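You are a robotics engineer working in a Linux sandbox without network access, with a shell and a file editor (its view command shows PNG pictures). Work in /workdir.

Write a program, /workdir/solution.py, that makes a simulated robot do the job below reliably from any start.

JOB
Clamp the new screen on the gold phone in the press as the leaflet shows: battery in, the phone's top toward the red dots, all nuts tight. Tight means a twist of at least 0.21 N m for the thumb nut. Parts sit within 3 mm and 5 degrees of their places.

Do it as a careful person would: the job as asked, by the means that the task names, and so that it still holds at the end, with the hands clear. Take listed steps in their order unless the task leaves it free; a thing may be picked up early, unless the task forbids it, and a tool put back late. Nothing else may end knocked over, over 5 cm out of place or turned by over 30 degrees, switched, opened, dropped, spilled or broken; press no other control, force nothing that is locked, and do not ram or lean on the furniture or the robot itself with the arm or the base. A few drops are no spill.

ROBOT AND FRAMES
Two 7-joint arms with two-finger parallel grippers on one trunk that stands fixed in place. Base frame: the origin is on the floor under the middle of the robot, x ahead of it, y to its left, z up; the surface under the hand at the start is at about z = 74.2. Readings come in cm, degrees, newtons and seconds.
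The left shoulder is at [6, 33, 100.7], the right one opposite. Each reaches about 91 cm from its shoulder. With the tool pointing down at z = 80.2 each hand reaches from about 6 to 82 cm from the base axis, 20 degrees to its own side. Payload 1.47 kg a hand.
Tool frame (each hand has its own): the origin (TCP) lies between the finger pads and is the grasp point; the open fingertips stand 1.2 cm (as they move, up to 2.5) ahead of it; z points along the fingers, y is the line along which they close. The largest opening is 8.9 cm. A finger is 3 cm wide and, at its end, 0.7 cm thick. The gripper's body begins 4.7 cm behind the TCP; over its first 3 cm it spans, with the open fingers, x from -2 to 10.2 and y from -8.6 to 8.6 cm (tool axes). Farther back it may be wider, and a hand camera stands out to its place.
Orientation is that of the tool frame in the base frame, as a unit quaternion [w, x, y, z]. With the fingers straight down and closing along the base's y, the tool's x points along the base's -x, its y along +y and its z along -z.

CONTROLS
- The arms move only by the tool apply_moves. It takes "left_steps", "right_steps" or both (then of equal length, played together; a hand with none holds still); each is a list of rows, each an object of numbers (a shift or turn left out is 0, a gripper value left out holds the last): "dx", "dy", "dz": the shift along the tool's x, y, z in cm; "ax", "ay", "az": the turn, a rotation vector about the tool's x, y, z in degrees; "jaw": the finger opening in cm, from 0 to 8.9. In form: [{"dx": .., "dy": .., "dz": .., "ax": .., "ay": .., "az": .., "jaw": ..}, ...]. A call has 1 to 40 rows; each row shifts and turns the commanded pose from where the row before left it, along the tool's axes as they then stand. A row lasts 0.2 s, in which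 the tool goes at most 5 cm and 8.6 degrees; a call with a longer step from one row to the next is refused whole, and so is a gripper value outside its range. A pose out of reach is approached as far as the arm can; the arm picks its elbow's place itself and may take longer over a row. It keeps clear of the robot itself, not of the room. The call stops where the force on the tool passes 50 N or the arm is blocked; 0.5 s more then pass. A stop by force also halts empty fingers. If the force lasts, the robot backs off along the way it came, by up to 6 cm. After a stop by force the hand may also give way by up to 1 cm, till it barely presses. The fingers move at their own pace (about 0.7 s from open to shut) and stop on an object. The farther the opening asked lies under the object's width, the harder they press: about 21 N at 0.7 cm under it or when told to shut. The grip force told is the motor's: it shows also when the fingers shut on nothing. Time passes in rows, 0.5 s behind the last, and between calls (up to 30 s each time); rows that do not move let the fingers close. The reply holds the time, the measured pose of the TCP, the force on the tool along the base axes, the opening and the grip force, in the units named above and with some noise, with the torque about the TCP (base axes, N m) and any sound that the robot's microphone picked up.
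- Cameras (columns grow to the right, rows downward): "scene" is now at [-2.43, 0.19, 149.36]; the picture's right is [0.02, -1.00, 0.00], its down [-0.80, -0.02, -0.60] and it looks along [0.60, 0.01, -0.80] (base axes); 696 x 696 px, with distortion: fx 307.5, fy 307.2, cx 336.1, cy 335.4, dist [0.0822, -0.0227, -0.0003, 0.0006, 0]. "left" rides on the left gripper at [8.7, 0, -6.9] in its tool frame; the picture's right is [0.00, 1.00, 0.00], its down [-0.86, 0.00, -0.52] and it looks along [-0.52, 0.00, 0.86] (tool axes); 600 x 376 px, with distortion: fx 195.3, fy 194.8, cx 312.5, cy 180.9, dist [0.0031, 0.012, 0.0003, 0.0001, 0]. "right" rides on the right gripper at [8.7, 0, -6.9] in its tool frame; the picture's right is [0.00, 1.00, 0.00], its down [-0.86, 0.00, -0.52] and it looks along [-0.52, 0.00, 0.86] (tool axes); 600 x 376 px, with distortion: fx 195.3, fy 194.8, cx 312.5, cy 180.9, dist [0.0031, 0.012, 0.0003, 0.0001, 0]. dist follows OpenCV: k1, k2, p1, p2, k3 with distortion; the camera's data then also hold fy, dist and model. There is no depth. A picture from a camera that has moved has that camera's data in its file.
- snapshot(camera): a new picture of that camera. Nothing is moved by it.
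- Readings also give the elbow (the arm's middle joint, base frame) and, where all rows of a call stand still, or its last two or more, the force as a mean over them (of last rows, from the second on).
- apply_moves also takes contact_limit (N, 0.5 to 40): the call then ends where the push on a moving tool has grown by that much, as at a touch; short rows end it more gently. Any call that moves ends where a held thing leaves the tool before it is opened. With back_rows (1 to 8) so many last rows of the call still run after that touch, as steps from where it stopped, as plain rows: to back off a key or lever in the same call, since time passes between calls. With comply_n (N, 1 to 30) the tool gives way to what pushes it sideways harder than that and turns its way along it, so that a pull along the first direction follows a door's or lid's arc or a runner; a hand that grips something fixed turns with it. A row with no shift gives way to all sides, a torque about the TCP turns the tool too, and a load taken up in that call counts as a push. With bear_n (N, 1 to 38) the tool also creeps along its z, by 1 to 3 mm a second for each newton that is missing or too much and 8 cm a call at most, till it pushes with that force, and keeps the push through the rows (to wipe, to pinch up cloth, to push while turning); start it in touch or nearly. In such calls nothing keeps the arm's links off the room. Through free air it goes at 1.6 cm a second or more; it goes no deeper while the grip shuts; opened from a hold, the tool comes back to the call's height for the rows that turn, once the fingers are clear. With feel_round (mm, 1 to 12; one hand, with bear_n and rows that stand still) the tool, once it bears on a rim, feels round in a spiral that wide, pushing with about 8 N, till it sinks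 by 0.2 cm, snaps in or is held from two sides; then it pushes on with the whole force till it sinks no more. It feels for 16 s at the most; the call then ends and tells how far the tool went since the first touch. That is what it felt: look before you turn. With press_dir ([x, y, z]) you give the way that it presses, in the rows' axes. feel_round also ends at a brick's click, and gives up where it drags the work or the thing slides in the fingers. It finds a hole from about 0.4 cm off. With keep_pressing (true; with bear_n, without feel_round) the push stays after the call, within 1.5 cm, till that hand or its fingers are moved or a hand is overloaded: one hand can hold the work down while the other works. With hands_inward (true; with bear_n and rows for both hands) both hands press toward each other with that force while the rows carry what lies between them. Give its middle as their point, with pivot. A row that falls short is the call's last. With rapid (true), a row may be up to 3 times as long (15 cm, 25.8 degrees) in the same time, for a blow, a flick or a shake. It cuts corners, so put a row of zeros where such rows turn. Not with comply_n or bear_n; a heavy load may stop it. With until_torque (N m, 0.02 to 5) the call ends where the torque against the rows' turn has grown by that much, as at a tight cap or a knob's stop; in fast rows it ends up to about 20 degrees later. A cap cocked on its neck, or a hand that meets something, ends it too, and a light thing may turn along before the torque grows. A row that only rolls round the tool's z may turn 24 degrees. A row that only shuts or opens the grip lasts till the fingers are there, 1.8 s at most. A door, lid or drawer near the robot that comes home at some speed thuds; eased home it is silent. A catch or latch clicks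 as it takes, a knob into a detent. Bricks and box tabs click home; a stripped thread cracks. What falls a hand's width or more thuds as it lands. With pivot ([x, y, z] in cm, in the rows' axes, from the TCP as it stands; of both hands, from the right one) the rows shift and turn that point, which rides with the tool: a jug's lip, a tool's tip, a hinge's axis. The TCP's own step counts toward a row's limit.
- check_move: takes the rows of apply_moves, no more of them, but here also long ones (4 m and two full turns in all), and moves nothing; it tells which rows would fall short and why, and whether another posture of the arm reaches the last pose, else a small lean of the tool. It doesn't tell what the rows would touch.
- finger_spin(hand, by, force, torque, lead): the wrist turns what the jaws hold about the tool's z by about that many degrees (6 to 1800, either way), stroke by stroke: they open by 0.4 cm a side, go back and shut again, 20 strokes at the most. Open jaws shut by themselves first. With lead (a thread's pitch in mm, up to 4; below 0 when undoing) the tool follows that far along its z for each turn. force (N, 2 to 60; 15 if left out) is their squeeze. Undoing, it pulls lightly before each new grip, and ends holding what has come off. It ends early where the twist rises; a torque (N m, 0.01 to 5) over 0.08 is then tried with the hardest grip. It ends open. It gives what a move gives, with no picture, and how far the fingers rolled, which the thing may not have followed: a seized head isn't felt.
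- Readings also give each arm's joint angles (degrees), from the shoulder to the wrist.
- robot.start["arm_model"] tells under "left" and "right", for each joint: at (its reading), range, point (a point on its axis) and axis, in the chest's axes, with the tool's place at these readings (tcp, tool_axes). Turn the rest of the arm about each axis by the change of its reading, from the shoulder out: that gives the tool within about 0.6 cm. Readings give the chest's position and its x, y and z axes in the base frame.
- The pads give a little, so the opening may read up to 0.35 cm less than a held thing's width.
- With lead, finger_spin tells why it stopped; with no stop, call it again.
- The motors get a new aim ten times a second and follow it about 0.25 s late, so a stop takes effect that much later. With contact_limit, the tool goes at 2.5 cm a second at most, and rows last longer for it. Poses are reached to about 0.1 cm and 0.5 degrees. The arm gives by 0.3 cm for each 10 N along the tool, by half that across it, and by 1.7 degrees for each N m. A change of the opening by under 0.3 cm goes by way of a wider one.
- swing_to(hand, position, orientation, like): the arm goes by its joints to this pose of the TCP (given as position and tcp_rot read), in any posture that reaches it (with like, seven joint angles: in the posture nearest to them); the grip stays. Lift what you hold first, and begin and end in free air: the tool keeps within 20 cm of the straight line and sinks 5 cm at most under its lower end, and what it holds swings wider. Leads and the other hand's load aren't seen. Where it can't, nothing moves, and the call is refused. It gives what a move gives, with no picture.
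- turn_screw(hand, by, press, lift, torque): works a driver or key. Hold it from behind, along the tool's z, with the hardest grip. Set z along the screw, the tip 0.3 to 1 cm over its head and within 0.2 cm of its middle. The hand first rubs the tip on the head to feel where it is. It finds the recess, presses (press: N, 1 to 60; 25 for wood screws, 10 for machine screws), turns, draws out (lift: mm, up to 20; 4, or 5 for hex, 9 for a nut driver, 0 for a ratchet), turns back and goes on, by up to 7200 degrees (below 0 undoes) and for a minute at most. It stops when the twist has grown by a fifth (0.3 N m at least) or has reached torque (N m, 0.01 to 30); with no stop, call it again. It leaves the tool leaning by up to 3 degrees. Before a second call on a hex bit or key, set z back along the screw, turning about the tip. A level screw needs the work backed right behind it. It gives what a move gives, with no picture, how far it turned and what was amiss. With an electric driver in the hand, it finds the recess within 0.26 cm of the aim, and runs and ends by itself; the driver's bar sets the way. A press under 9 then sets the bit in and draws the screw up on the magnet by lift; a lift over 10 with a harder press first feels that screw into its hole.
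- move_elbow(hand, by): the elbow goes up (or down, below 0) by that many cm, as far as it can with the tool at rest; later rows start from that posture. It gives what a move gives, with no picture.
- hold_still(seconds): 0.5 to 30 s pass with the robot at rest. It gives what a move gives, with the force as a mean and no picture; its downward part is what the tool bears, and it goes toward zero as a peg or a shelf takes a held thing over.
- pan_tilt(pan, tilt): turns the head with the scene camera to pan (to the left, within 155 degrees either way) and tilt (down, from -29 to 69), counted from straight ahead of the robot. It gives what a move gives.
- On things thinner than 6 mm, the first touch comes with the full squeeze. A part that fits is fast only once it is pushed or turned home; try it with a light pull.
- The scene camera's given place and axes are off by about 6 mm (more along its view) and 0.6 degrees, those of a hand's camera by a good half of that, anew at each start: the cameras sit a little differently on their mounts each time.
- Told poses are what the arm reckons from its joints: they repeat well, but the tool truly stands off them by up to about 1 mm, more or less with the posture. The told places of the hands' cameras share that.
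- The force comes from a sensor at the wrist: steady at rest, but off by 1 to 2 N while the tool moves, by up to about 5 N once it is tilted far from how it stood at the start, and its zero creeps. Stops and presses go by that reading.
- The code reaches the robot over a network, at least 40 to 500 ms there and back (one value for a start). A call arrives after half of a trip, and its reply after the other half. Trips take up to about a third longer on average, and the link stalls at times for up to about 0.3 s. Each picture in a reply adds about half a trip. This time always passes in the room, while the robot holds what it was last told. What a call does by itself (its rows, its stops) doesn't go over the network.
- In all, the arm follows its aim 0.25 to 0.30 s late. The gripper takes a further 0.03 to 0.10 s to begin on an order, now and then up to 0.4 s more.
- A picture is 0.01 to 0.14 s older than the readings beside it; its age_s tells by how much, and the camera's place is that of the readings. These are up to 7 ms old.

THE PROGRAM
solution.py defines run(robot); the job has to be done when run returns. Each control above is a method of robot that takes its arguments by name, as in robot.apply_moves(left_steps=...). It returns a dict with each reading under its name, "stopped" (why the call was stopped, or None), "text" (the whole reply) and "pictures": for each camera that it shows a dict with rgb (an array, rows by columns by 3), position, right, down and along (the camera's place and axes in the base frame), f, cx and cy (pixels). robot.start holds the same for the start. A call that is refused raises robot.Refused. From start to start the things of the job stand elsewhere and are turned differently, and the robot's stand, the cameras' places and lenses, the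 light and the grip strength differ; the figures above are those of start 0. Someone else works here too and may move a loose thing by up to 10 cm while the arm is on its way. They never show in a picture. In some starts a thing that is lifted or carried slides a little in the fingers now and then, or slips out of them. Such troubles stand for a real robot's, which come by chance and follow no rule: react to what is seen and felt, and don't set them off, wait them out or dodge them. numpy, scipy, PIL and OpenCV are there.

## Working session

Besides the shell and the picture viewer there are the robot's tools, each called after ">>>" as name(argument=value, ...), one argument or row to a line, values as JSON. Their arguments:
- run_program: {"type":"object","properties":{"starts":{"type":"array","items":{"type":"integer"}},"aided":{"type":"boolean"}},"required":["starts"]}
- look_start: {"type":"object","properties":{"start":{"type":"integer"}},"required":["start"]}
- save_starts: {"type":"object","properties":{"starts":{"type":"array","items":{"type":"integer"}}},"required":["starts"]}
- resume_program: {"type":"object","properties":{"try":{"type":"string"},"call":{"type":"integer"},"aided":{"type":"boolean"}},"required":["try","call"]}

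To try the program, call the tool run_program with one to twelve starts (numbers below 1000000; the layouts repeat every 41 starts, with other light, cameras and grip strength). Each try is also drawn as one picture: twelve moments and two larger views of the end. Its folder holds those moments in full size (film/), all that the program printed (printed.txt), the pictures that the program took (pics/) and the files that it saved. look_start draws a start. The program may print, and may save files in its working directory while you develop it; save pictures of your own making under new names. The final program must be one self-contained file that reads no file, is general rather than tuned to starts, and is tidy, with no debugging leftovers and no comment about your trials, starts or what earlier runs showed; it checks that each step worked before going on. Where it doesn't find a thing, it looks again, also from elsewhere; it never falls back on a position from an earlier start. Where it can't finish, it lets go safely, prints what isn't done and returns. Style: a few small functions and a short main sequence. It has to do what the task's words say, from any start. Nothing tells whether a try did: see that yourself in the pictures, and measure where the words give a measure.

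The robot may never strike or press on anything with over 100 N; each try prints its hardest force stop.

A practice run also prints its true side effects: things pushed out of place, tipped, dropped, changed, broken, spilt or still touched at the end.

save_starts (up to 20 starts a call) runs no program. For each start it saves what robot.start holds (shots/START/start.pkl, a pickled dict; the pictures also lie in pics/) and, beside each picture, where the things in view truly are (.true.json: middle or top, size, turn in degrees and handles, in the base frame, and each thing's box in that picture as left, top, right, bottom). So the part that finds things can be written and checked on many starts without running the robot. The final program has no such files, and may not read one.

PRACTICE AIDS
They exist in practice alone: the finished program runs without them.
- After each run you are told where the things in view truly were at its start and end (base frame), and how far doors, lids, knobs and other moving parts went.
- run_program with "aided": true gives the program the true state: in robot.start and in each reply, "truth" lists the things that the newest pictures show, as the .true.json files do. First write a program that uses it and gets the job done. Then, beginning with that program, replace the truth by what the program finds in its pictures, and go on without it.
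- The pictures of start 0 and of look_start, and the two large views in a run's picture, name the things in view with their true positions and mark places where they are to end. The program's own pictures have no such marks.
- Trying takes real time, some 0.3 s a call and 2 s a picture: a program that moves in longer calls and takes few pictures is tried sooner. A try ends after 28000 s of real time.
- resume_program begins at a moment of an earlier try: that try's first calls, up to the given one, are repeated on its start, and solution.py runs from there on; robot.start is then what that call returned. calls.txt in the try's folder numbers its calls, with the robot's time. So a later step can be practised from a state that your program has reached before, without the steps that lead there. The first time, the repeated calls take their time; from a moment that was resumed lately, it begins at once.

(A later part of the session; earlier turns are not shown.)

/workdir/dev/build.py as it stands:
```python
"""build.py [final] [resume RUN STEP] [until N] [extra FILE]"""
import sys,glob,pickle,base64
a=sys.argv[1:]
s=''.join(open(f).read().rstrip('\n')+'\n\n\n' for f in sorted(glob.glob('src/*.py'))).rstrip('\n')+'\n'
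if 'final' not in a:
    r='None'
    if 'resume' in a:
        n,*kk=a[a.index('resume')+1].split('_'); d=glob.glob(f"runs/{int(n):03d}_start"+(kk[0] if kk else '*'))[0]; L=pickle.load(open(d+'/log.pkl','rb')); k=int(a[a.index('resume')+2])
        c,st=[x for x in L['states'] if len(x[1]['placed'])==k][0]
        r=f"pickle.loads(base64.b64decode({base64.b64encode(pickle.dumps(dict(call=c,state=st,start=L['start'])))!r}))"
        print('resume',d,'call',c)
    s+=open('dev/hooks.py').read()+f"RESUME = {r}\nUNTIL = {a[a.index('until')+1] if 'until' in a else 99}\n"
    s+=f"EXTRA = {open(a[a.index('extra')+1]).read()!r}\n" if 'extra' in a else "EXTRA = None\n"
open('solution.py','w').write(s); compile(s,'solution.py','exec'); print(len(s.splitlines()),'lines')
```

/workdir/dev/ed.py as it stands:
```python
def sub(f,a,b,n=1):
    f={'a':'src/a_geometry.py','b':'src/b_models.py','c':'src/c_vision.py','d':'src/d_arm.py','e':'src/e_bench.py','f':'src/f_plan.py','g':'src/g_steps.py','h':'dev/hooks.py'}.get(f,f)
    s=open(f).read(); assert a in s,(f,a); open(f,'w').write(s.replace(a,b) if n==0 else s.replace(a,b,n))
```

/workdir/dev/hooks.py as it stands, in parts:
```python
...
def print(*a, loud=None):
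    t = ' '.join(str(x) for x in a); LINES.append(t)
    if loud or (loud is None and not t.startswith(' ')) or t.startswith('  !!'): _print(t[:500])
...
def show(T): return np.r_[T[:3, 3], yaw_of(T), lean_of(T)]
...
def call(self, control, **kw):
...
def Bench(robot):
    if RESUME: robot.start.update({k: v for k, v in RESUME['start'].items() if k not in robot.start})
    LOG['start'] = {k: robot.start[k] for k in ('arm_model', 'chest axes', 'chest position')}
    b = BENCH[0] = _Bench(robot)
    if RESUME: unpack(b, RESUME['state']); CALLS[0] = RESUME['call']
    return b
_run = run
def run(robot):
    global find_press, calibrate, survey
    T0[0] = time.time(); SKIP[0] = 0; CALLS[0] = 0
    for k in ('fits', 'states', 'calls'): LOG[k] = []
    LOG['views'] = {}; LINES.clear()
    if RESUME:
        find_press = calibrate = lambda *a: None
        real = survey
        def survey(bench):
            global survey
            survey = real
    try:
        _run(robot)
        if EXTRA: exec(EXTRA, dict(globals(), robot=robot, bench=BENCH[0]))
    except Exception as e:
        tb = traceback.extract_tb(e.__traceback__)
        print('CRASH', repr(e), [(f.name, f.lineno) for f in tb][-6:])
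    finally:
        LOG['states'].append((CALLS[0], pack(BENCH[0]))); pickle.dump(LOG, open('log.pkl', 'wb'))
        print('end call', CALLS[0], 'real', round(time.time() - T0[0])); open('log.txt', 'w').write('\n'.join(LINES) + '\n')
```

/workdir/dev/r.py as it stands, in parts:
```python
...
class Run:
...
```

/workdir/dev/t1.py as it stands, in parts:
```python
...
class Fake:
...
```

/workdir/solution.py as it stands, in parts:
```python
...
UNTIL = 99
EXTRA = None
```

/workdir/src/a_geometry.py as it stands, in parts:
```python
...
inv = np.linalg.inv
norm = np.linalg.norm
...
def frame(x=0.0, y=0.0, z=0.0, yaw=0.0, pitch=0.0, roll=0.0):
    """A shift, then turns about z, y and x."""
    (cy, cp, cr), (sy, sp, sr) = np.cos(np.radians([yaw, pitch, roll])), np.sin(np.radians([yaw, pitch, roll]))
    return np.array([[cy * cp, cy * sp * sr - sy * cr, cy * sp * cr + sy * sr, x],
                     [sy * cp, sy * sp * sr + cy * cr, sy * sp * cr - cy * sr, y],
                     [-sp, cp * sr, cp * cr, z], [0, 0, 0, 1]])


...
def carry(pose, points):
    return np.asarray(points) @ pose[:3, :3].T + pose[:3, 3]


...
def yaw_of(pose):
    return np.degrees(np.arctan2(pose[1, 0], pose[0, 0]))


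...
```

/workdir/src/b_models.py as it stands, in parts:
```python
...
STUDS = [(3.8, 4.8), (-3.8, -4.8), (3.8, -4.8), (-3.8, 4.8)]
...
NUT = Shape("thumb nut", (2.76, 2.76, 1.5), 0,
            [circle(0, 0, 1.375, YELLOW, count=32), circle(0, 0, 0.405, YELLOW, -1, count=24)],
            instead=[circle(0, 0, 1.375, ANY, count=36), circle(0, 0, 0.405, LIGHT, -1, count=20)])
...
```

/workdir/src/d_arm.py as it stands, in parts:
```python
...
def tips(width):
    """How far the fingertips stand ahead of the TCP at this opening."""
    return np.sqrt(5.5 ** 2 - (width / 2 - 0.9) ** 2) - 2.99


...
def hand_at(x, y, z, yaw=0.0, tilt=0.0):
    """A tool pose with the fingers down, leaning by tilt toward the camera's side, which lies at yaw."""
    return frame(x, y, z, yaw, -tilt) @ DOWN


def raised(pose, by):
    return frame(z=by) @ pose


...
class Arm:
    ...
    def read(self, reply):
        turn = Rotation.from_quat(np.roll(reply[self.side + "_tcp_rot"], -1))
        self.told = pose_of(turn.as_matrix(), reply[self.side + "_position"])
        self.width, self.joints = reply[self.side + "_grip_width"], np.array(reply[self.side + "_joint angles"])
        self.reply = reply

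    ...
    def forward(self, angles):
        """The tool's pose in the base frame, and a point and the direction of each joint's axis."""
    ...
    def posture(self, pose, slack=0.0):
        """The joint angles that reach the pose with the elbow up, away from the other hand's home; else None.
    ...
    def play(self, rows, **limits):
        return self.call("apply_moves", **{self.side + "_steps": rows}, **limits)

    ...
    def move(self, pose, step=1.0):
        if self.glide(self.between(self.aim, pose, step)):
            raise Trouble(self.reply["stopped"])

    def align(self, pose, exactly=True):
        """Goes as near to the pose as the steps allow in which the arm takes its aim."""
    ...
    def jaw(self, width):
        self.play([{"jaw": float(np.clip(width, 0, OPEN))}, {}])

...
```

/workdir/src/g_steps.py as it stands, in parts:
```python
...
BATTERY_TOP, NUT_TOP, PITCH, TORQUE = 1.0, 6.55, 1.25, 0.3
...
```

```bash
cd /workdir && grep -n -A22 "^def tighten" /tmp/src_018/g_steps.py; grep -n "TORQUE" /tmp/src_018/g_steps.py | head -3; for s in 0 1 2 4 5 6 7 8 12 15; do echo -n "start $s: grip "; grep "take/move" runs/020_start$s/log.txt | tail -1 | grep -o " g[0-9.]*" | tr '\n' ' '; grep -c finger_spin runs/020_start$s/log.txt | tr '\n' ' '; grep -o "at about [0-9.]* N m" runs/020_start$s/log.txt | tr '\n' ';';  grep tightened runs/020_start$s/log.txt | awk '{printf "%s ", $2}'; echo; done; grep "take/move" runs/018_start3/log.txt | tail -1; awk '/#46[5-9] |#47[0-5] /' runs/020_start0/log.txt | cut -c1-170
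```

```text
108:def tighten(arm, seat):
109-    """Turns the nut on this seat until it is tight."""
110-    for _ in range(6):
111-        arm.jaw(NUT.size[0] + 1.2)
112-        arm.align(hand_at(*seat[:2, 3], NUT_TOP - 0.95 + tips(NUT.size[0]), yaw_of(arm.pose)))
113-        if "torque" in (arm.call("finger_spin", hand=arm.side, by=1800, lead=PITCH, torque=TORQUE) or ""):
114-            return
115-    raise Trouble("a thumb nut does not get tight")
116-
117-
118-def put_down(bench, arm, thing, grip, tool, load):
119-    """Sets the held thing down with the tool at about this pose, by touch."""
120-    travel(bench, arm, raised(tool, 2), thing, load)
121-    arm.lower((tool[2, 3] + 0.5, 0.3), (tool[2, 3] - 0.6, 0.15))
122-    thing.pose = level(tool @ inv(grip.pose))
123-    let_go(arm, grip)
124-
125-
126-def check_seat(bench, arm, thing, seat):
127-    """Looks whether the thing sits on its seat."""
128-    arm.move(raised(arm.aim, 3), 2.5)
129-    view = arm.look()
130-    press = press_in(bench, view, thing.shape.boxes(seat))
4:NUT_TOP, PITCH, TORQUE = 6.55, 1.25, 0.3
113:        if "torque" in (arm.call("finger_spin", hand=arm.side, by=1800, lead=PITCH, torque=TORQUE) or ""):
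start 0: grip  g20.4 37 at about 0.27 N m;402.0 505.0 785.0 326.0 38.0 676.0 538.0 278.0 105.0 204.0 
start 1: grip  g20.5 34 451.0 593.0 89.0 421.0 157.0 20.0 502.0 269.0 600.0 310.0 234.0 274.0 1.0 322.0 208.0 41.0 
start 2: grip  g23.2 34 544.0 29.0 270.0 211.0 420.0 199.0 201.0 0.0 176.0 
start 4: grip  g21.4 44 660.0 216.0 586.0 614.0 156.0 224.0 603.0 615.0 1.0 1.0 48.0 237.0 601.0 290.0 387.0 390.0 
start 5: grip  g21.5 9 84.0 84.0 132.0 
start 6: grip  g27.2 22 109.0 113.0 219.0 85.0 79.0 1.0 21.0 78.0 21.0 2.0 1.0 17.0 
start 7: grip  g21.7 23 91.0 1009.0 110.0 110.0 1.0 1.0 21.0 146.0 1.0 35.0 173.0 17.0 1.0 1.0 184.0 17.0 
start 8: grip  g27.2 24 84.0 108.0 119.0 108.0 1.0 21.0 20.0 192.0 35.0 21.0 21.0 1.0 28.0 21.0 21.0 1.0 
start 12: grip  g20.5 49 at about 0.28 N m;at about 0.27 N m;216.0 328.0 699.0 442.0 746.0 353.0 207.0 93.0 655.0 666.0 506.0 527.0 475.0 395.0 296.0 123.0 
start 15: grip  g22.0 25 192.0 108.0 84.0 272.0 184.0 1.0 16.0 21.0 20.0 1.0 16.0 78.0 17.0 1.0 10.0 21.0 
    #500 t1466 r take/move [  6.96 -39.     3.63  90.1    0.16] w2.72 g27.3 F[0.2, -0.6, 0.2] T[0.1, 0.04, 0.01]
    #465 t1307 r finger_spintighten [   3.92   -4.81    7.71 -140.24    1.02] w4.12 g0.0 F[-0.4, 0.1, -0.4] T[0.0, -0.05, -0.01]
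    #466 t1308 r tighten/jaw [   3.92   -4.81    7.71 -140.24    1.02] w4.12 g0.0 F[-0.6, 0.1, -0.4] T[-0.01, -0.09, -0.01]
    #467 t1309 r tighten/align/move [   3.79   -4.87    8.17 -140.25    0.16] w4.12 g0.1 F[-0.2, 0.0, -0.5] T[0.02, -0.03, -0.01]
    #468 t1310 r tighten/align/move [   3.78   -4.78    8.03 -140.25    0.23] w4.12 g0.1 F[-0.5, 0.2, -0.4] T[-0.02, -0.07, -0.01]
    #469 t1370 r finger_spintighten [   3.88   -4.83    7.75 -140.61    0.81] w4.12 g0.1 F[-0.2, 0.2, -0.4] T[-0.02, -0.03, -0.01]
    #470 t1371 r tighten/jaw [   3.88   -4.83    7.75 -140.61    0.81] w4.12 g0.1 F[-0.2, 0.0, -0.4] T[0.0, -0.03, -0.01]
    #471 t1372 r tighten/align/move [   3.79   -4.85    8.08 -140.61    0.16] w4.12 g0.1 F[-0.1, 0.2, -0.5] T[-0.03, -0.02, -0.01]
    #472 t1443 r finger_spintighten [  3.83  -4.78   8.09 -79.11   0.41] w4.16 g0.0 F[-0.1, 0.1, -0.6] T[0.0, -0.02, -0.01] STOP it turns too hard, or the strokes slip, a
    #473 t1444 r tighten/jaw [  3.83  -4.78   8.09 -79.11   0.41] w4.16 g0.1 F[-0.2, 0.1, -0.8] T[0.0, -0.03, -0.01]
    #474 t1445 r tighten/align/move [  3.83  -4.76   8.09 -79.11   0.11] w4.16 g0.1 F[-0.1, -0.2, -0.6] T[0.04, -0.01, -0.01]
    #475 t1506 r finger_spintighten [   3.79   -4.87    8.07 -137.52    0.26] w4.16 g0.3 F[-0.3, 0.1, -0.6] T[0.0, -0.04, -0.01]
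```

```bash
cd /workdir && python - <<'E'
exec(open('dev/ed.py').read())
sub('h',"""        _run(robot)
        if EXTRA: exec""","""        if not (EXTRA and UNTIL == 0): _run(robot)
        else: Bench(robot)
        if EXTRA: exec""")
E
cat > dev/x1.py <<'E'
arm = bench.right
def tz(): return arm.reply[arm.side + '_wrist_torque'][2]
def yaw_true(x, y):
    r = robot.snapshot(camera=arm.side); p = carry(arm.origin, (x, y, 5.8))
    return [(t['centre'][2], t['yaw'], {k: v for k, v in t.items() if k not in ('name', 'centre', 'yaw', 'size')}) for t in r['truth'] if t['name'] == 'thumb nut' and norm(np.array(t['centre']) - p) < 2]
x, y = STUDS[0]; z = NUT_TOP - 0.95 + tips(NUT.size[0])
for k in range(5):
    arm.jaw(4.2); arm.move(hand_at(x, y, z, 60)); arm.align(hand_at(x, y, z, 60))
    print('true', yaw_true(x, y), loud=True)
    arm.jaw(0); arm.play([{}] * 3); t0 = tz(); out = []
    for i in range(12):
        arm.play([{'az': 5}] * 2 + [{}] * 2); out.append(round(tz() - t0, 2))
    print('stroke', k, arm.reply['right_grasp_force'], arm.width, out, arm.reply['right_force'], loud=True)
arm.jaw(4.2); print('true', yaw_true(x, y), loud=True)
arm.jaw(0); arm.play([{}] * 3); t0 = tz(); out = []
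for i in range(16):
    arm.play([{'az': -1}] + [{}] * 2); out.append(round(tz() - t0, 2))
print('undo', out, loud=True)
arm.jaw(4.2); print('true', yaw_true(x, y), loud=True)
E
python dev/build.py resume 20_0 14 until 0 extra dev/x1.py
```

```text
resume runs/020_start0 call 340
1328 lines
```

>>> resume_program(
  try="runs/020_start0",
  call=387,
  aided=true,
)

```text
start 0: the program ran to its end; ended at 956 s after 81 calls; force stops 1, the hardest at 58 N; side effects: ws nut1 is still touched; picture: runs/021_start0/film.png
truly, at the start (base frame, cm): end stop middle [44.5, -17.6, 75.3], turned 128.0 degrees; end stop middle [61.4, -27.8, 75.3], turned 56.0 degrees; silicone pad middle [52.6, 19.8, 75.7], turned -88.0 degrees; silicone pad middle [68.6, 20.5, 75.7], turned -88.0 degrees; open phone middle [52.3, 28.8, 75.8], turned -88.0 degrees; flat battery pack middle [51.9, 37.8, 75.7], turned -88.0 degrees; new screen middle [68.2, 29.5, 75.6], turned -88.0 degrees; press plate middle [67.9, 38.4, 76.0], turned -88.0 degrees; clamp bar middle [51.1, -9.4, 74.8], turned -177.0 degrees; clamp bar middle [62.8, -14.1, 74.8], turned -83.0 degrees; rubber buffer middle [42.5, -26.8, 74.5], turned -136.0 degrees; rubber buffer middle [39.5, 3.3, 74.5], turned -31.0 degrees; rubber buffer middle [49.2, -3.0, 74.7], turned 153.0 degrees; rubber buffer middle [54.6, -23.3, 74.7], turned 118.0 degrees; thumb nut middle [81.6, -24.0, 74.7], turned 103.0 degrees; thumb nut middle [74.4, 4.6, 74.9], turned 148.0 degrees
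truly, at the end (base frame, cm): end stop middle [64.9, 4.5, 76.5], turned -90.0 degrees; end stop middle [51.1, 4.5, 76.5], turned 90.0 degrees; silicone pad middle [58.0, 4.5, 75.6], turned -90.0 degrees; silicone pad middle [57.9, 4.5, 77.1], turned -90.0 degrees; open phone middle [58.1, 4.5, 76.2], turned -90.0 degrees; flat battery pack middle [57.6, 3.6, 76.2], turned -90.0 degrees; new screen middle [58.1, 4.5, 76.7], turned -90.0 degrees; press plate middle [58.1, 4.5, 77.8], turned -90.0 degrees; clamp bar middle [61.8, 4.6, 78.9], turned -90.0 degrees; clamp bar middle [54.1, 4.6, 78.9], turned -90.0 degrees; rubber buffer middle [54.3, 9.4, 80.0], turned -122.0 degrees; rubber buffer middle [54.3, -0.3, 80.0], turned 8.0 degrees; rubber buffer middle [61.9, 9.4, 80.0], turned 86.0 degrees; rubber buffer middle [61.8, -0.2, 80.0], turned 128.0 degrees; thumb nut middle [81.6, -24.0, 74.7], turned 103.0 degrees; thumb nut middle [61.8, 9.3, 81.2], turned -121.0 degrees
true [(81.3, 6.0, {'tilt': 0, 'foot_top_z': [80.5, 82.0]})]
stroke 0 21.3 2.72 [0.04, 0.03, 0.03, -0.01, 0.0, -0.02, 0.01, 0.0, -0.01, -0.01, 0.05, 0.07] [0.9, 2.7, -1.7]
true [(81.3, -106.0, {'tilt': 0, 'foot_top_z': [80.5, 82.0]})]
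stroke 1 21.0 2.8 [0.14, 0.13, 0.06, 0.0, 0.19, 0.1, -0.02, 0.21, 0.13, 0.01, 0.2, 0.12] [2.0, 1.9, -0.4]
true [(81.2, -122.0, {'tilt': 0, 'foot_top_z': [80.5, 82.0]})]
stroke 2 21.0 2.76 [0.03, -0.08, 0.09, 0.04, -0.07, 0.08, 0.04, -0.14, 0.04, 0.03, -0.08, 0.08] [-3.9, -4.8, -0.7]
true [(81.2, -123.0, {'tilt': 0, 'foot_top_z': [80.5, 82.0]})]
stroke 3 20.9 2.76 [0.12, -0.01, 0.16, 0.13, 0.0, 0.22, 0.09, 0.08, 0.34, 0.22, 0.09, 0.21] [-16.6, -23.6, 1.5]
CRASH Trouble('stopped in row 23 (right hand): the force on the tool passed its limit at 58 N (the readings are from after the stop); the commanded pose is now the measured one') [('run', 1319), ('<module>', 8), ('align', 537), ('move', 528)]
end call 417 real 194
```

```bash
cd /workdir && cat > dev/x1.py <<'E'
arm = bench.right
def tz(): return arm.reply[arm.side + '_wrist_torque'][2]
def yaw_true(x, y):
    r = robot.snapshot(camera=arm.side); p = carry(arm.origin, (x, y, 5.8))
    return [t['yaw'] for t in r['truth'] if t['name'] == 'thumb nut' and norm(np.array(t['centre']) - p) < 2]
def spin(d, n):
    arm.play([{'az': d}] * n + [{}] * 2); arm.told_aim = arm.told_aim @ frame(yaw=d * n)
x, y = STUDS[0]; z = NUT_TOP - 0.95 + tips(NUT.size[0])
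def ready(yaw):
    arm.jaw(4.2); arm.move(hand_at(x, y, z, yaw)); arm.align(hand_at(x, y, z, yaw)); arm.play([{}] * 3)
    print('true', yaw_true(x, y), 'hand', show(arm.pose), loud=True); return tz()
t0 = ready(60); arm.jaw(0); spin(5, 16)
for k, n in enumerate((7, 5, 4, 4, 5, 24)):
    t0 = ready(-20 + 0 * k); arm.jaw(0); arm.play([{}] * 3); out = [(round(tz() - t0, 2), arm.width)]
    for i in range(n):
        spin(2.29, 1); out.append((round(tz() - t0, 2), arm.width))
    print('stroke', k, [o[0] for o in out], [o[1] for o in out][::2], loud=True)
t0 = ready(-20); arm.jaw(0); arm.play([{}] * 3); out = [round(tz() - t0, 2)]
for i in range(12):
    spin(-1.15, 1); out.append(round(tz() - t0, 2))
print('undo', out, loud=True)
ready(-20); arm.move(raised(arm.aim, 4))
E
python dev/build.py resume 20_0 14 until 0 extra dev/x1.py
```

```text
resume runs/020_start0 call 340
1328 lines
```

>>> resume_program(
  try="runs/020_start0",
  call=387,
  aided=true,
)

```text
start 0: the program ran to its end; ended at 966 s after 117 calls; force stops 0; side effects: none; picture: runs/022_start0/film.png
truly, at the start (base frame, cm): end stop middle [44.5, -17.6, 75.3], turned 128.0 degrees; end stop middle [61.4, -27.8, 75.3], turned 56.0 degrees; silicone pad middle [52.6, 19.8, 75.7], turned -88.0 degrees; silicone pad middle [68.6, 20.5, 75.7], turned -88.0 degrees; open phone middle [52.3, 28.8, 75.8], turned -88.0 degrees; flat battery pack middle [51.9, 37.8, 75.7], turned -88.0 degrees; new screen middle [68.2, 29.5, 75.6], turned -88.0 degrees; press plate middle [67.9, 38.4, 76.0], turned -88.0 degrees; clamp bar middle [51.1, -9.4, 74.8], turned -177.0 degrees; clamp bar middle [62.8, -14.1, 74.8], turned -83.0 degrees; rubber buffer middle [42.5, -26.8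, 74.5], turned -136.0 degrees; rubber buffer middle [39.5, 3.3, 74.5], turned -31.0 degrees; rubber buffer middle [49.2, -3.0, 74.7], turned 153.0 degrees; rubber buffer middle [54.6, -23.3, 74.7], turned 118.0 degrees; thumb nut middle [81.6, -24.0, 74.7], turned 103.0 degrees; thumb nut middle [74.4, 4.6, 74.9], turned 148.0 degrees
truly, at the end (base frame, cm): end stop middle [64.9, 4.5, 76.5], turned -90.0 degrees; end stop middle [51.1, 4.5, 76.5], turned 90.0 degrees; silicone pad middle [58.0, 4.5, 75.6], turned -90.0 degrees; silicone pad middle [57.9, 4.5, 77.1], turned -90.0 degrees; open phone middle [58.1, 4.5, 76.2], turned -90.0 degrees; new screen middle [58.1, 4.5, 76.7], turned -90.0 degrees; press plate middle [58.1, 4.5, 77.8], turned -90.0 degrees; clamp bar middle [61.8, 4.6, 78.9], turned -90.0 degrees; clamp bar middle [54.1, 4.6, 78.9], turned -90.0 degrees; rubber buffer middle [54.3, 9.4, 80.0], turned -122.0 degrees; rubber buffer middle [54.3, -0.3, 80.0], turned 8.0 degrees; rubber buffer middle [61.9, 9.4, 80.0], turned 86.0 degrees; rubber buffer middle [61.8, -0.2, 80.0], turned 128.0 degrees; thumb nut middle [61.8, 9.3, 81.2], turned -113.0 degrees; thumb nut middle [39.8, 8.2, 74.7], turned 170.0 degrees; thumb nut middle [68.6, -14.4, 74.9], turned 36.0 degrees
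true [6.0] hand [ 3.76  4.79  8.1  59.93  0.26]
true [-73.0] hand [  3.75   4.82   8.1  -19.82   0.26]
stroke 0 [0.0, 0.01, 0.02, 0.02, 0.03, 0.02, 0.04, 0.03] [2.76, 2.76, 2.76, 2.76]
true [-88.0] hand [  3.77   4.8    8.08 -20.04   0.26]
stroke 1 [0.01, 0.03, 0.02, 0.03, 0.04, 0.04] [2.76, 2.76, 2.76]
true [-99.0] hand [  3.76   4.8    8.06 -19.93   0.26]
stroke 2 [-0.01, 0.04, 0.03, 0.05, 0.06] [2.76, 2.72, 2.72]
true [-105.0] hand [  3.78   4.77   8.09 -19.93   0.26]
stroke 3 [0.0, 0.06, 0.03, -0.01, 0.06] [2.8, 2.76, 2.72]
true [-106.0] hand [  3.79   4.8    8.09 -20.15   0.26]
stroke 4 [0.0, 0.05, 0.03, -0.02, 0.05, 0.06] [2.8, 2.76, 2.72]
true [-107.0] hand [  3.81   4.84   8.13 -20.04   0.26]
stroke 5 [-0.01, 0.06, 0.05, 0.02, 0.0, 0.06, 0.07, 0.07, 0.09, 0.11, 0.15, 0.19, 0.22, 0.16, 0.18, 0.15, 0.15, 0.11, 0.13, 0.11, 0.08, 0.04, 0.04, -0.02, 0.11] [2.8, 2.76, 2.76, 2.72, 2.68, 2.72, 2.72, 2.76, 2.8, 2.8, 2.8, 2.76, 2.72]
true [-121.0] hand [  3.78   4.76   8.14 -19.93   0.36]
undo [0.06, 0.0, -0.05, -0.08, -0.11, -0.13, -0.15, -0.1, -0.16, -0.11, -0.09, -0.09, -0.06]
true [-113.0] hand [  3.82   4.8    8.07 -19.68   0.36]
end call 448 real 238
```

```bash
cd /workdir && cat > dev/x1.py <<'E'
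arm = bench.right
def yaw_true(x, y):
    r = robot.snapshot(camera=arm.side); p = carry(arm.origin, (x, y, 5.8))
    return [t['yaw'] for t in r['truth'] if t['name'] == 'thumb nut' and norm(np.array(t['centre']) - p) < 2]
x, y = STUDS[0]; z = NUT_TOP - 0.95 + tips(NUT.size[0])
for tq, by in ((0.12, 720), (0.16, 180), (0.21, 180), (0.21, 180), (0.24, 180), (0.24, 180), (0.26, 180), (0.26, 180), (0.26, 180), (0.28, 180), (0.28, 180), (0.33, 90), (0.33, 90), (0.33, 180), (0.26, 180), (0.26, 180), (0.26, 180), (0.24, 180), (0.24, 180), (0.24, 180)):
    arm.jaw(4.2); arm.align(hand_at(x, y, z, yaw_of(arm.pose))); t = arm.reply['t']
    s = arm.call('finger_spin', hand=arm.side, by=by, lead=PITCH, torque=tq); r = arm.reply
    print(tq, by, (s or '')[:60], r['fingers rolled'], r['strokes'], round(r['t'] - t), 's', yaw_true(x, y), loud=True)
arm.move(raised(arm.aim, 4))
E
python dev/build.py resume 20_0 14 until 0 extra dev/x1.py
```

```text
resume runs/020_start0 call 340
1328 lines
```

>>> resume_program(
  try="runs/020_start0",
  call=387,
  aided=true,
)

```text
start 0: the program ran to its end; ended at 1298 s after 84 calls; force stops 0; side effects: none; picture: runs/023_start0/film.png
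truly, at the start (base frame, cm): end stop middle [44.5, -17.6, 75.3], turned 128.0 degrees; end stop middle [61.4, -27.8, 75.3], turned 56.0 degrees; silicone pad middle [52.6, 19.8, 75.7], turned -88.0 degrees; silicone pad middle [68.6, 20.5, 75.7], turned -88.0 degrees; open phone middle [52.3, 28.8, 75.8], turned -88.0 degrees; flat battery pack middle [51.9, 37.8, 75.7], turned -88.0 degrees; new screen middle [68.2, 29.5, 75.6], turned -88.0 degrees; press plate middle [67.9, 38.4, 76.0], turned -88.0 degrees; clamp bar middle [51.1, -9.4, 74.8], turned -177.0 degrees; clamp bar middle [62.8, -14.1, 74.8], turned -83.0 degrees; rubber buffer middle [42.5, -26.8, 74.5], turned -136.0 degrees; rubber buffer middle [39.5, 3.3, 74.5], turned -31.0 degrees; rubber buffer middle [49.2, -3.0, 74.7], turned 153.0 degrees; rubber buffer middle [54.6, -23.3, 74.7], turned 118.0 degrees; thumb nut middle [81.6, -24.0, 74.7], turned 103.0 degrees; thumb nut middle [74.4, 4.6, 74.9], turned 148.0 degrees
truly, at the end (base frame, cm): end stop middle [64.9, 4.5, 76.5], turned -90.0 degrees; end stop middle [51.1, 4.5, 76.5], turned 90.0 degrees; silicone pad middle [58.0, 4.5, 75.6], turned -90.0 degrees; silicone pad middle [57.9, 4.5, 77.1], turned -90.0 degrees; open phone middle [58.1, 4.5, 76.2], turned -90.0 degrees; new screen middle [58.1, 4.5, 76.7], turned -90.0 degrees; press plate middle [58.1, 4.5, 77.8], turned -90.0 degrees; clamp bar middle [61.8, 4.6, 78.9], turned -90.0 degrees; clamp bar middle [54.1, 4.6, 78.9], turned -90.0 degrees; rubber buffer middle [54.3, 9.4, 80.0], turned -122.0 degrees; rubber buffer middle [54.3, -0.3, 80.0], turned 8.0 degrees; rubber buffer middle [61.9, 9.4, 80.0], turned 87.0 degrees; rubber buffer middle [61.8, -0.2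, 80.0], turned 128.0 degrees; thumb nut middle [61.8, 9.3, 81.2], turned -128.0 degrees; thumb nut middle [39.8, 8.2, 74.7], turned 170.0 degrees; thumb nut middle [68.6, -14.4, 74.9], turned 36.0 degrees
0.12 720 the twist at the wrist rose to the torque asked for 109.0 3 23 s [-114.0]
0.16 180 the twist at the wrist rose to the torque asked for 1.0 2 11 s [-116.0]
0.21 180 the twist at the wrist rose to the torque asked for 2.0 2 12 s [-120.0]
0.21 180 the twist at the wrist rose to the torque asked for 1.0 2 11 s [-121.0]
0.24 180 the twist at the wrist rose to the torque asked for 134.0 6 41 s [-119.0]
0.24 180 the twist at the wrist rose to the torque asked for 1.0 2 12 s [-120.0]
0.26 180  179.0 3 25 s [-121.0]
0.26 180  180.0 4 28 s [-122.0]
0.26 180  180.0 4 26 s [-123.0]
0.28 180  180.0 3 19 s [-124.0]
0.28 180  180.0 3 19 s [-124.0]
0.33 90  90.0 2 9 s [-125.0]
0.33 90  90.0 2 16 s [-125.0]
0.33 180  180.0 2 18 s [-125.0]
0.26 180  180.0 5 37 s [-126.0]
0.26 180  180.0 3 20 s [-127.0]
0.26 180 the twist at the wrist rose to the torque asked for 133.0 4 26 s [-127.0]
0.24 180  180.0 4 26 s [-128.0]
0.24 180 the twist at the wrist rose to the torque asked for 137.0 6 36 s [-128.0]
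0.24 180  180.0 2 18 s [-128.0]
end call 404 real 578
```

```bash
cd /workdir && awk '/step 1 end/,/found/' runs/020_start9/log.txt | cut -c1-200 | head -16; awk '/step 12 rubber/,0' runs/020_start19/log.txt | grep -v "look_over\|best locate" | cut -c1-200 | head -42
```

```text
 == step 1 end stop call 73 t 119/144 real 230
  plan end stop [ 28.88 -30.59   0.98  48.77] right yaw 0 tilt 40 open 4.0 -> [ -2.   -23.     1.    16.16] False
    #74 t146 r take/jaw [ 7.38  0.03  9.11 90.13  0.11] w4.0 g0.1 F[-0.3, -0.2, 0.5] T[0.02, -0.05, -0.01]
    #75 t151 r take/travel [ 28.35 -31.23   7.27  48.91  40.07] w4.0 g0.0 F[-1.5, -1.5, -0.8] T[0.21, -0.23, -0.01]
    best find_again [76] end stop q1.00 [ 28.86 -30.62   0.91  48.67   0.7 ] d[-0.03 -0.   -0.07] [-0.5 -0.5 -0.1]
    #77 t152 r take/align/move [ 28.18 -31.31   7.21  48.08  40.07] w4.0 g0.1 F[-1.5, -1.3, -0.8] T[0.19, -0.23, -0.02]
    #78 t154 r take/lower [ 28.21 -31.26   4.26  48.19  40.06] w4.0 g0.0 F[-1.6, -1.4, -0.4] T[0.18, -0.2, -0.02]
    best find_again [76, 79] end stop q0.97 [ 28.86 -30.62   0.91  48.61   1.07] d[ 0.   -0.   -0.01] [-0.5  0.1 -0. ]
    #80 t157 r take/lower [ 29.17 -31.7    4.82  49.58  41.37] w4.0 g0.1 F[-1.4, -1.1, -0.8] T[0.18, -0.23, -0.03] STOP row 11 (right hand): the arm was blocked (forearm on something outside)
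    #81 t158 r take/move [ 29.17 -31.71   4.82  49.44  41.31] w4.0 g0.1 F[-1.8, -1.2, -0.8] T[0.17, -0.25, -0.04]
  !! take: something is in the way to the end stop
Trying again: something is in the way to the end stop
    #82 t159 r look_for/look_over/move [ 29.16 -31.7    9.82  49.24  41.27] w4.0 g0.1 F[-1.7, -1.5, -0.8] T[0.22, -0.25, -0.02]
    #83 t161 r look_for/look_over/jaw [ 29.16 -31.7    9.84  49.24  41.27] w8.87 g0.2 F[-1.5, -1.4, -0.8] T[0.2, -0.23, -0.01]
    #84 t164 r look_for/look_over/travel [ 24.83 -35.59  14.78  -0.25  19.7 ] w8.87 g0.0 F[-0.7, -0.5, 0.2] T[0.06, -0.1, 0.02]
    #86 t166 r look_for/look_over/travel [ 24.85 -25.61  14.75  -0.15  19.81] w8.87 g0.1 F[-0.7, -0.4, -0.1] T[0.05, -0.11, 0.02]
 == step 12 rubber buffer call 301 t 356/471 real 659
  plan rubber buffer [ 28.61 -26.29  -0.33   0.  ] right yaw 30 tilt 48 open 3.5 -> [-10.   -15.    -0.3   -1.69] False
    #302 t474 r take/jaw [-3.95 -4.68 11.44 15.03  1.15] w3.52 g0.1 F[0.3, 0.1, 0.0] T[-0.03, 0.04, 0.0]
    #303 t478 r take/travel [ 27.54 -26.88   6.62  30.34  47.84] w3.52 g0.1 F[0.0, 0.1, -0.4] T[0.0, -0.03, -0.03]
    best find_again [304] rubber buffer q1.00 [ 28.69 -26.26  -0.42   0.     0.09] d[ 0.08  0.03 -0.09] [ 0.   0.1 -0. ]
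    #305 t480 r take/lower [ 28.55 -27.08   7.26  32.01  50.05] w3.52 g0.0 F[0.0, 0.2, -0.1] T[-0.02, -0.01, -0.04] STOP row 7 (right hand): the arm was blocked (forearm on something outside)
    #306 t481 r take/move [ 28.55 -27.08   7.25  32.01  50.05] w3.52 g0.0 F[0.3, 0.6, -0.1] T[-0.07, 0.03, -0.07]
  !! take: something is in the way to the rubber buffer
Trying again: something is in the way to the rubber buffer
 found rubber buffer [ 28.7  -26.24  -0.35 -10.29   3.39] 0.93 call 312
  plan rubber buffer [ 28.7  -26.24  -0.35 -10.29] right yaw 45 tilt 48 open 3.5 -> [-10.   -15.    -0.3  -16.69] False
    #313 t494 r take/jaw [ 24.6  -21.25  14.78  -0.05  19.81] w3.48 g0.1 F[0.3, 0.0, 0.0] T[-0.02, 0.05, -0.01]
    #314 t497 r take/travel [ 27.98 -27.51   7.71  34.87  48.64] w3.48 g0.1 F[0.3, 0.2, -0.2] T[-0.02, 0.01, -0.03]
  !! take: the right hand fell short
Trying again: the right hand fell short
 found rubber buffer [ 28.71 -26.26  -0.33 -13.21   2.5 ] 0.95 call 320
  plan rubber buffer [ 28.71 -26.26  -0.33 -13.21] right yaw 45 tilt 48 open 3.5 -> [-10.   -15.    -0.3  -16.69] False
    #321 t511 r take/jaw [ 24.62 -21.23  14.81   0.07  19.7 ] w3.44 g0.1 F[0.2, 0.3, 0.1] T[-0.05, 0.03, -0.02]
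    #322 t514 r take/travel [ 27.82 -27.16   7.25  31.58  48.53] w3.44 g0.1 F[0.1, 0.3, -0.1] T[-0.04, 0.0, -0.05]
  !! take: the right hand fell short
Trying again: the right hand fell short
 found rubber buffer [ 28.68 -26.25  -0.48 -11.35   1.82] 0.97 call 328
  plan rubber buffer [ 28.68 -26.25  -0.48 -11.35] right yaw 45 tilt 48 open 3.5 -> [-10.   -15.    -0.3  -16.69] False
    #329 t527 r take/jaw [ 24.66 -21.2   14.78   0.09  19.58] w3.52 g0.2 F[0.1, 0.3, 0.1] T[-0.05, 0.02, -0.02]
    #330 t531 r take/travel [ 27.97 -27.29   7.55  33.86  48.59] w3.52 g0.1 F[0.0, 0.1, -0.4] T[0.0, -0.01, -0.02]
  !! take: the right hand fell short
Trying again: the right hand fell short
 found rubber buffer [ 28.72 -26.28  -0.19  -8.78   1.84] 0.91 call 336
  plan rubber buffer [ 28.72 -26.28  -0.19  -8.78] right yaw 45 tilt 40 open 3.5 -> [-10.   -15.    -0.3  -16.69] False
    #337 t544 r take/jaw [ 24.63 -21.26  14.78   0.04  20.04] w3.48 g0.0 F[0.2, 0.3, 0.2] T[-0.06, 0.04, -0.03]
    #338 t548 r take/travel [ 27.94 -26.79   6.7   35.93  39.92] w3.48 g0.1 F[0.2, 0.3, 0.0] T[-0.06, 0.02, -0.03]
    best find_again [339] rubber buffer q1.00 [ 28.68 -26.19  -0.4   -8.77   1.68] d[-0.05  0.08 -0.21] [ 0.1 -0.1  0. ]
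    #340 t550 r take/lower [ 28.15 -26.85   3.61  36.19  40.37] w3.48 g0.0 F[0.3, 0.1, -0.2] T[0.0, 0.03, -0.01]
  !! take: something is in the way to the rubber buffer
Trying again: something is in the way to the rubber buffer
 found rubber buffer [ 28.69 -26.26  -0.41  -0.58   2.04] 0.9 call 346
  plan rubber buffer [ 28.69 -26.26  -0.41  -0.58] right yaw 30 tilt 48 open 3.5 -> [-10.   -15.    -0.3   -1.69] False
    #347 t564 r take/jaw [ 24.64 -21.26  14.78   0.09  19.81] w3.52 g0.1 F[0.0, 0.6, 0.0] T[-0.11, 0.0, -0.05]
    #348 t568 r take/travel [ 27.52 -26.91   6.39  29.54  47.86] w3.52 g0.1 F[-0.2, 0.3, -0.2] T[-0.03, -0.04, -0.06]
    best find_again [349] rubber buffer q1.00 [ 28.7  -26.25  -0.48  -0.59   2.34] d[ 0.02  0.02 -0.07] [-0.3  0.  -0. ]
    #350 t569 r take/align/move [ 27.63 -26.91   6.51  29.39  47.87] w3.52 g0.0 F[0.1, 0.4, -0.3] T[-0.04, -0.01, -0.05]
    #351 t571 r take/lower [ 28.62 -26.86   6.03  30.89  49.96] w3.52 g0.0 F[0.1, 0.1, -0.3] T[0.01, -0.02, -0.03] STOP row 8 (right hand): the arm was blocked (forearm on something outside)
```

```bash
cd /workdir && cat > /tmp/d.py <<'E'
exec(open('dev/r.py').read().split("if __name__")[0])
for n,cs in (('20_9',(74,75,78,80,84)),('20_19',(302,303,305,314,338,340)),('20_5',range(538,546))):
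    R=Run(n); b=Bench(Fake(int(n[3:]))); st=R.L['states'][-1][1]
    for a,(o,m,g) in zip(b.arms,st['arms']): a.origin=o
    for c in R.L['calls']:
        if c[0] in cs:
            a=b.right; T,P,A=a.forward(c[4]); P=carry(inv(a.origin),P)
            po=a.posture(c[3],1.2)
            print(n,c[0],show(c[3]).round(0),'J',c[4].round(0),'elb',P[3].round(0),'wr',P[5].round(0),'ik',None if po is None else po.round(0))
print(b.right.limits.tolist())
E
python /tmp/d.py; awk '/call 537/,0' runs/020_start5/log.txt | cut -c1-200 | head -24; ls runs/020_start9/film
```

```text
20_9 74 [ 7.  0.  9. 90.  0.] J [ 18.  62.  33.  47. -30.  77. -48.] elb [-26. -26.  35.] wr [ 2. -5. 34.] ik [ 32.  58.   0.  49.   0.  73. -58.]
20_9 75 [ 28. -31.   7.  49.  40.] J [-20.  74.  44.  48. -10.  42. -56.] elb [-23. -44.  30.] wr [ 11. -42.  23.] ik [ -2.  68.   0.  46.  43.  48. -75.]
20_9 78 [ 28. -31.   4.  48.  40.] J [-20.  76.  43.  49. -10.  39. -57.] elb [-23. -44.  28.] wr [ 11. -41.  20.] ik [ -1.  70.   0.  47.  45.  45. -77.]
20_9 80 [ 29. -32.   5.  50.  41.] J [-19.  78.  43.  46. -10.  38. -58.] elb [-23. -44.  28.] wr [ 11. -41.  20.] ik [ -2.  71.   0.  44.  45.  44. -78.]
20_9 84 [ 25. -36.  15.  -0.  20.] J [ -5.  54.  13.  55. -13.  53.   8.] elb [-26. -39.  39.] wr [  9. -36.  36.] ik [ 2. 53.  0. 55. -1. 52.  2.]
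20_19 302 [-4. -5. 11. 15.  1.] J [-11.  43.  59.  94. -39.  67.  43.] elb [-29. -37.  45.] wr [ -7. -11.  36.] ik [34. 28.  0. 96.  1. 57. 19.]
20_19 303 [ 28. -27.   7.  30.  48.] J [-31.  78.  58.  69. -64.  18.  -1.] elb [-24. -49.  29.] wr [  7. -38.  18.] ik [  7.  58.   0.  69.  66.  18. -81.]
20_19 305 [ 29. -27.   7.  32.  50.] J [-29.  78.  57.  67. -64.  15.  -2.] elb [-24. -48.  28.] wr [  8. -38.  17.] ik [  7.  59.   0.  67.  69.  17. -84.]
20_19 314 [ 28. -28.   8.  35.  49.] J [-32.  81.  64.  67. -61.  22. -12.] elb [-25. -49.  28.] wr [  8. -39.  18.] ik [  5.  58.   0.  67.  65.  23. -84.]
20_19 338 [ 28. -27.   7.  36.  40.] J [-28.  81.  65.  60. -58.  35. -15.] elb [-24. -47.  28.] wr [  9. -38.  21.] ik [  5.  61.   0.  61.  43.  29. -64.]
20_19 340 [ 28. -27.   4.  36.  40.] J [-26.  84.  63.  58. -59.  32. -16.] elb [-23. -46.  26.] wr [  9. -38.  18.] ik [  5.  64.   0.  60.  46.  27. -67.]
20_5 538 [-16.   1.  15.  -0.  20.] J [  3.  54.  76.  92. 106. -77. -88.] elb [-33. -26.  41.] wr [-25.   8.  38.] ik [ 42.   6.   0. 126. -23.  35.  60.]
20_5 539 [-15.  -5.   6.  12.   6.] J [  -4.   65.   74.   91.  109.  -76. -110.] elb [-30. -29.  36.] wr [-17.   3.  31.] ik [ 35.  16.   0. 125.  -9.  35.  29.]
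20_5 541 [-15.  -5.   6.  12.   5.] J [  -4.   66.   74.   89.  110.  -77. -113.] elb [-29. -29.  36.] wr [-16.   3.  31.] ik [ 34.  16.   0. 124.  -6.  37.  26.]
20_5 542 [-15.  -5.   3.  12.   5.] J [  -3.   68.   72.   90.  108.  -74. -111.] elb [-29. -29.  35.] wr [-16.   3.  27.] ik [ 34.  21.   0. 125.  -7.  32.  27.]
20_5 544 [-15.  -5.   3.  12.   1.] J [  -3.   71.   73.   85.  110.  -75. -116.] elb [-29. -29.  33.] wr [-14.   2.  27.] ik [ 33.  22.   0. 122.  -1.  35.  21.]
20_5 545 [-15.  -5.   3.  12.   0.] J [  -3.   71.   73.   85.  111.  -75. -116.] elb [-29. -29.  33.] wr [-13.   2.  27.] ik [ 33.  22.   0. 122.  -0.  36.  21.]
[[-175.0, 175.0], [-116.0, 118.0], [-175.0, 175.0], [-3.0, 181.0], [-175.0, 175.0], [-95.0, 178.0], [-175.0, 175.0]]
 found thumb nut [-15.22  -5.2   -0.2   -2.62   6.28] 0.93 call 537
  plan thumb nut [-15.22  -5.2   -0.2   -2.62] right yaw 15 tilt 0 open 4.359999999999999 -> [ -3.8    4.8    6.55 105.  ] True
    #538 t1445 r take/jaw [-16.13   0.64  15.02  -0.04  19.92] w4.37 g0.1 F[-0.7, -0.4, -0.2] T[0.06, -0.11, 0.03]
    #539 t1447 r take/travel [-15.37  -5.13   6.14  12.21   6.37] w4.37 g0.1 F[-0.9, -0.5, -0.2] T[0.08, -0.15, 0.03]
    best find_again [540] thumb nut q0.68 [-15.13  -5.17  -0.21  -2.66   4.18] d[ 0.09  0.04 -0.02] [0.3 2.1 0. ]
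    #541 t1448 r take/align/move [-15.23  -5.13   6.18  12.14   4.58] w4.37 g0.0 F[-0.8, -0.3, -0.2] T[0.07, -0.13, 0.03]
    #542 t1451 r take/lower [-15.25  -5.15   2.78  12.14   4.58] w4.37 g0.0 F[-0.6, -0.5, -0.3] T[0.1, -0.11, 0.03]
    best find_again [540, 543] thumb nut q0.68 [-15.18  -5.18  -0.32  -2.72   1.88] d[-0.06 -0.02 -0.1 ] [ 0.7  2.2 -0. ]
    #544 t1452 r take/align/move [-15.15  -5.07   2.6   12.39   0.69] w4.37 g0.1 F[-1.0, -0.5, -0.5] T[0.09, -0.15, 0.02]
    #545 t1453 r take/align/move [-15.14  -5.22   2.59  12.28   0.23] w4.37 g0.0 F[-0.8, -0.6, -0.4] T[0.11, -0.12, 0.02]
    #546 t1456 r take/lower [-15.12  -5.22   1.06  12.28   0.26] w4.37 g0.1 F[-0.7, -0.4, -0.3] T[0.07, -0.11, 0.02]
    #547 t1458 r take/jaw [-15.17  -5.21   1.16  12.28   0.32] w2.76 g22.0 F[-1.3, -0.6, 2.2] T[0.13, -0.11, 0.01]
    #548 t1460 r take/move [-15.17  -5.23   3.05  12.28   0.32] w2.76 g21.5 F[-0.9, -0.7, -1.0] T[0.13, -0.13, 0.02]
  took 2.76 [-0.01  0.    1.47]
    #549 t1462 r insert/travel [-14.51   0.19   7.16  69.65   0.67] w2.76 g22.3 F[-0.8, -0.7, -1.1] T[0.11, -0.13, 0.02]
  !! insert: the right hand fell short
Trying again: the right hand fell short
    #550 t1468 r recover/put_down/travel [-33.65  -7.7    1.14 -29.9    0.26] w2.76 g22.1 F[-1.4, -2.8, 16.8] T[-0.17, 0.14, 0.06]
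Trying again: the right hand fell short
    #551 t1469 r recover/put_down/travel [-33.65  -7.7    1.14 -29.9    0.36] w2.76 g22.3 F[-1.9, -2.7, 17.4] T[-0.16, 0.1, 0.05]
Trying again: the right hand fell short
    #552 t1471 r recover/put_down/travel [-33.65  -7.7    1.14 -29.9    0.36] w2.76 g21.9 F[-1.8, -2.9, 17.5] T[-0.14, 0.14, 0.05]
Trying again: the right hand fell short
    #553 t1473 r recover/put_down/travel [-33.65  -7.7    1.14 -29.9    0.36] w2.76 g21.7 F[-1.6, -2.8, 17.5] T[-0.14, 0.15, 0.04]
00_0s.png
01_20s.png
02_39s.png
03_61s.png
04_82s.png
05_111s.png
06_144s.png
07_172s.png
08_207s.png
09_246s.png
10_289s.png
11_337s.png
```

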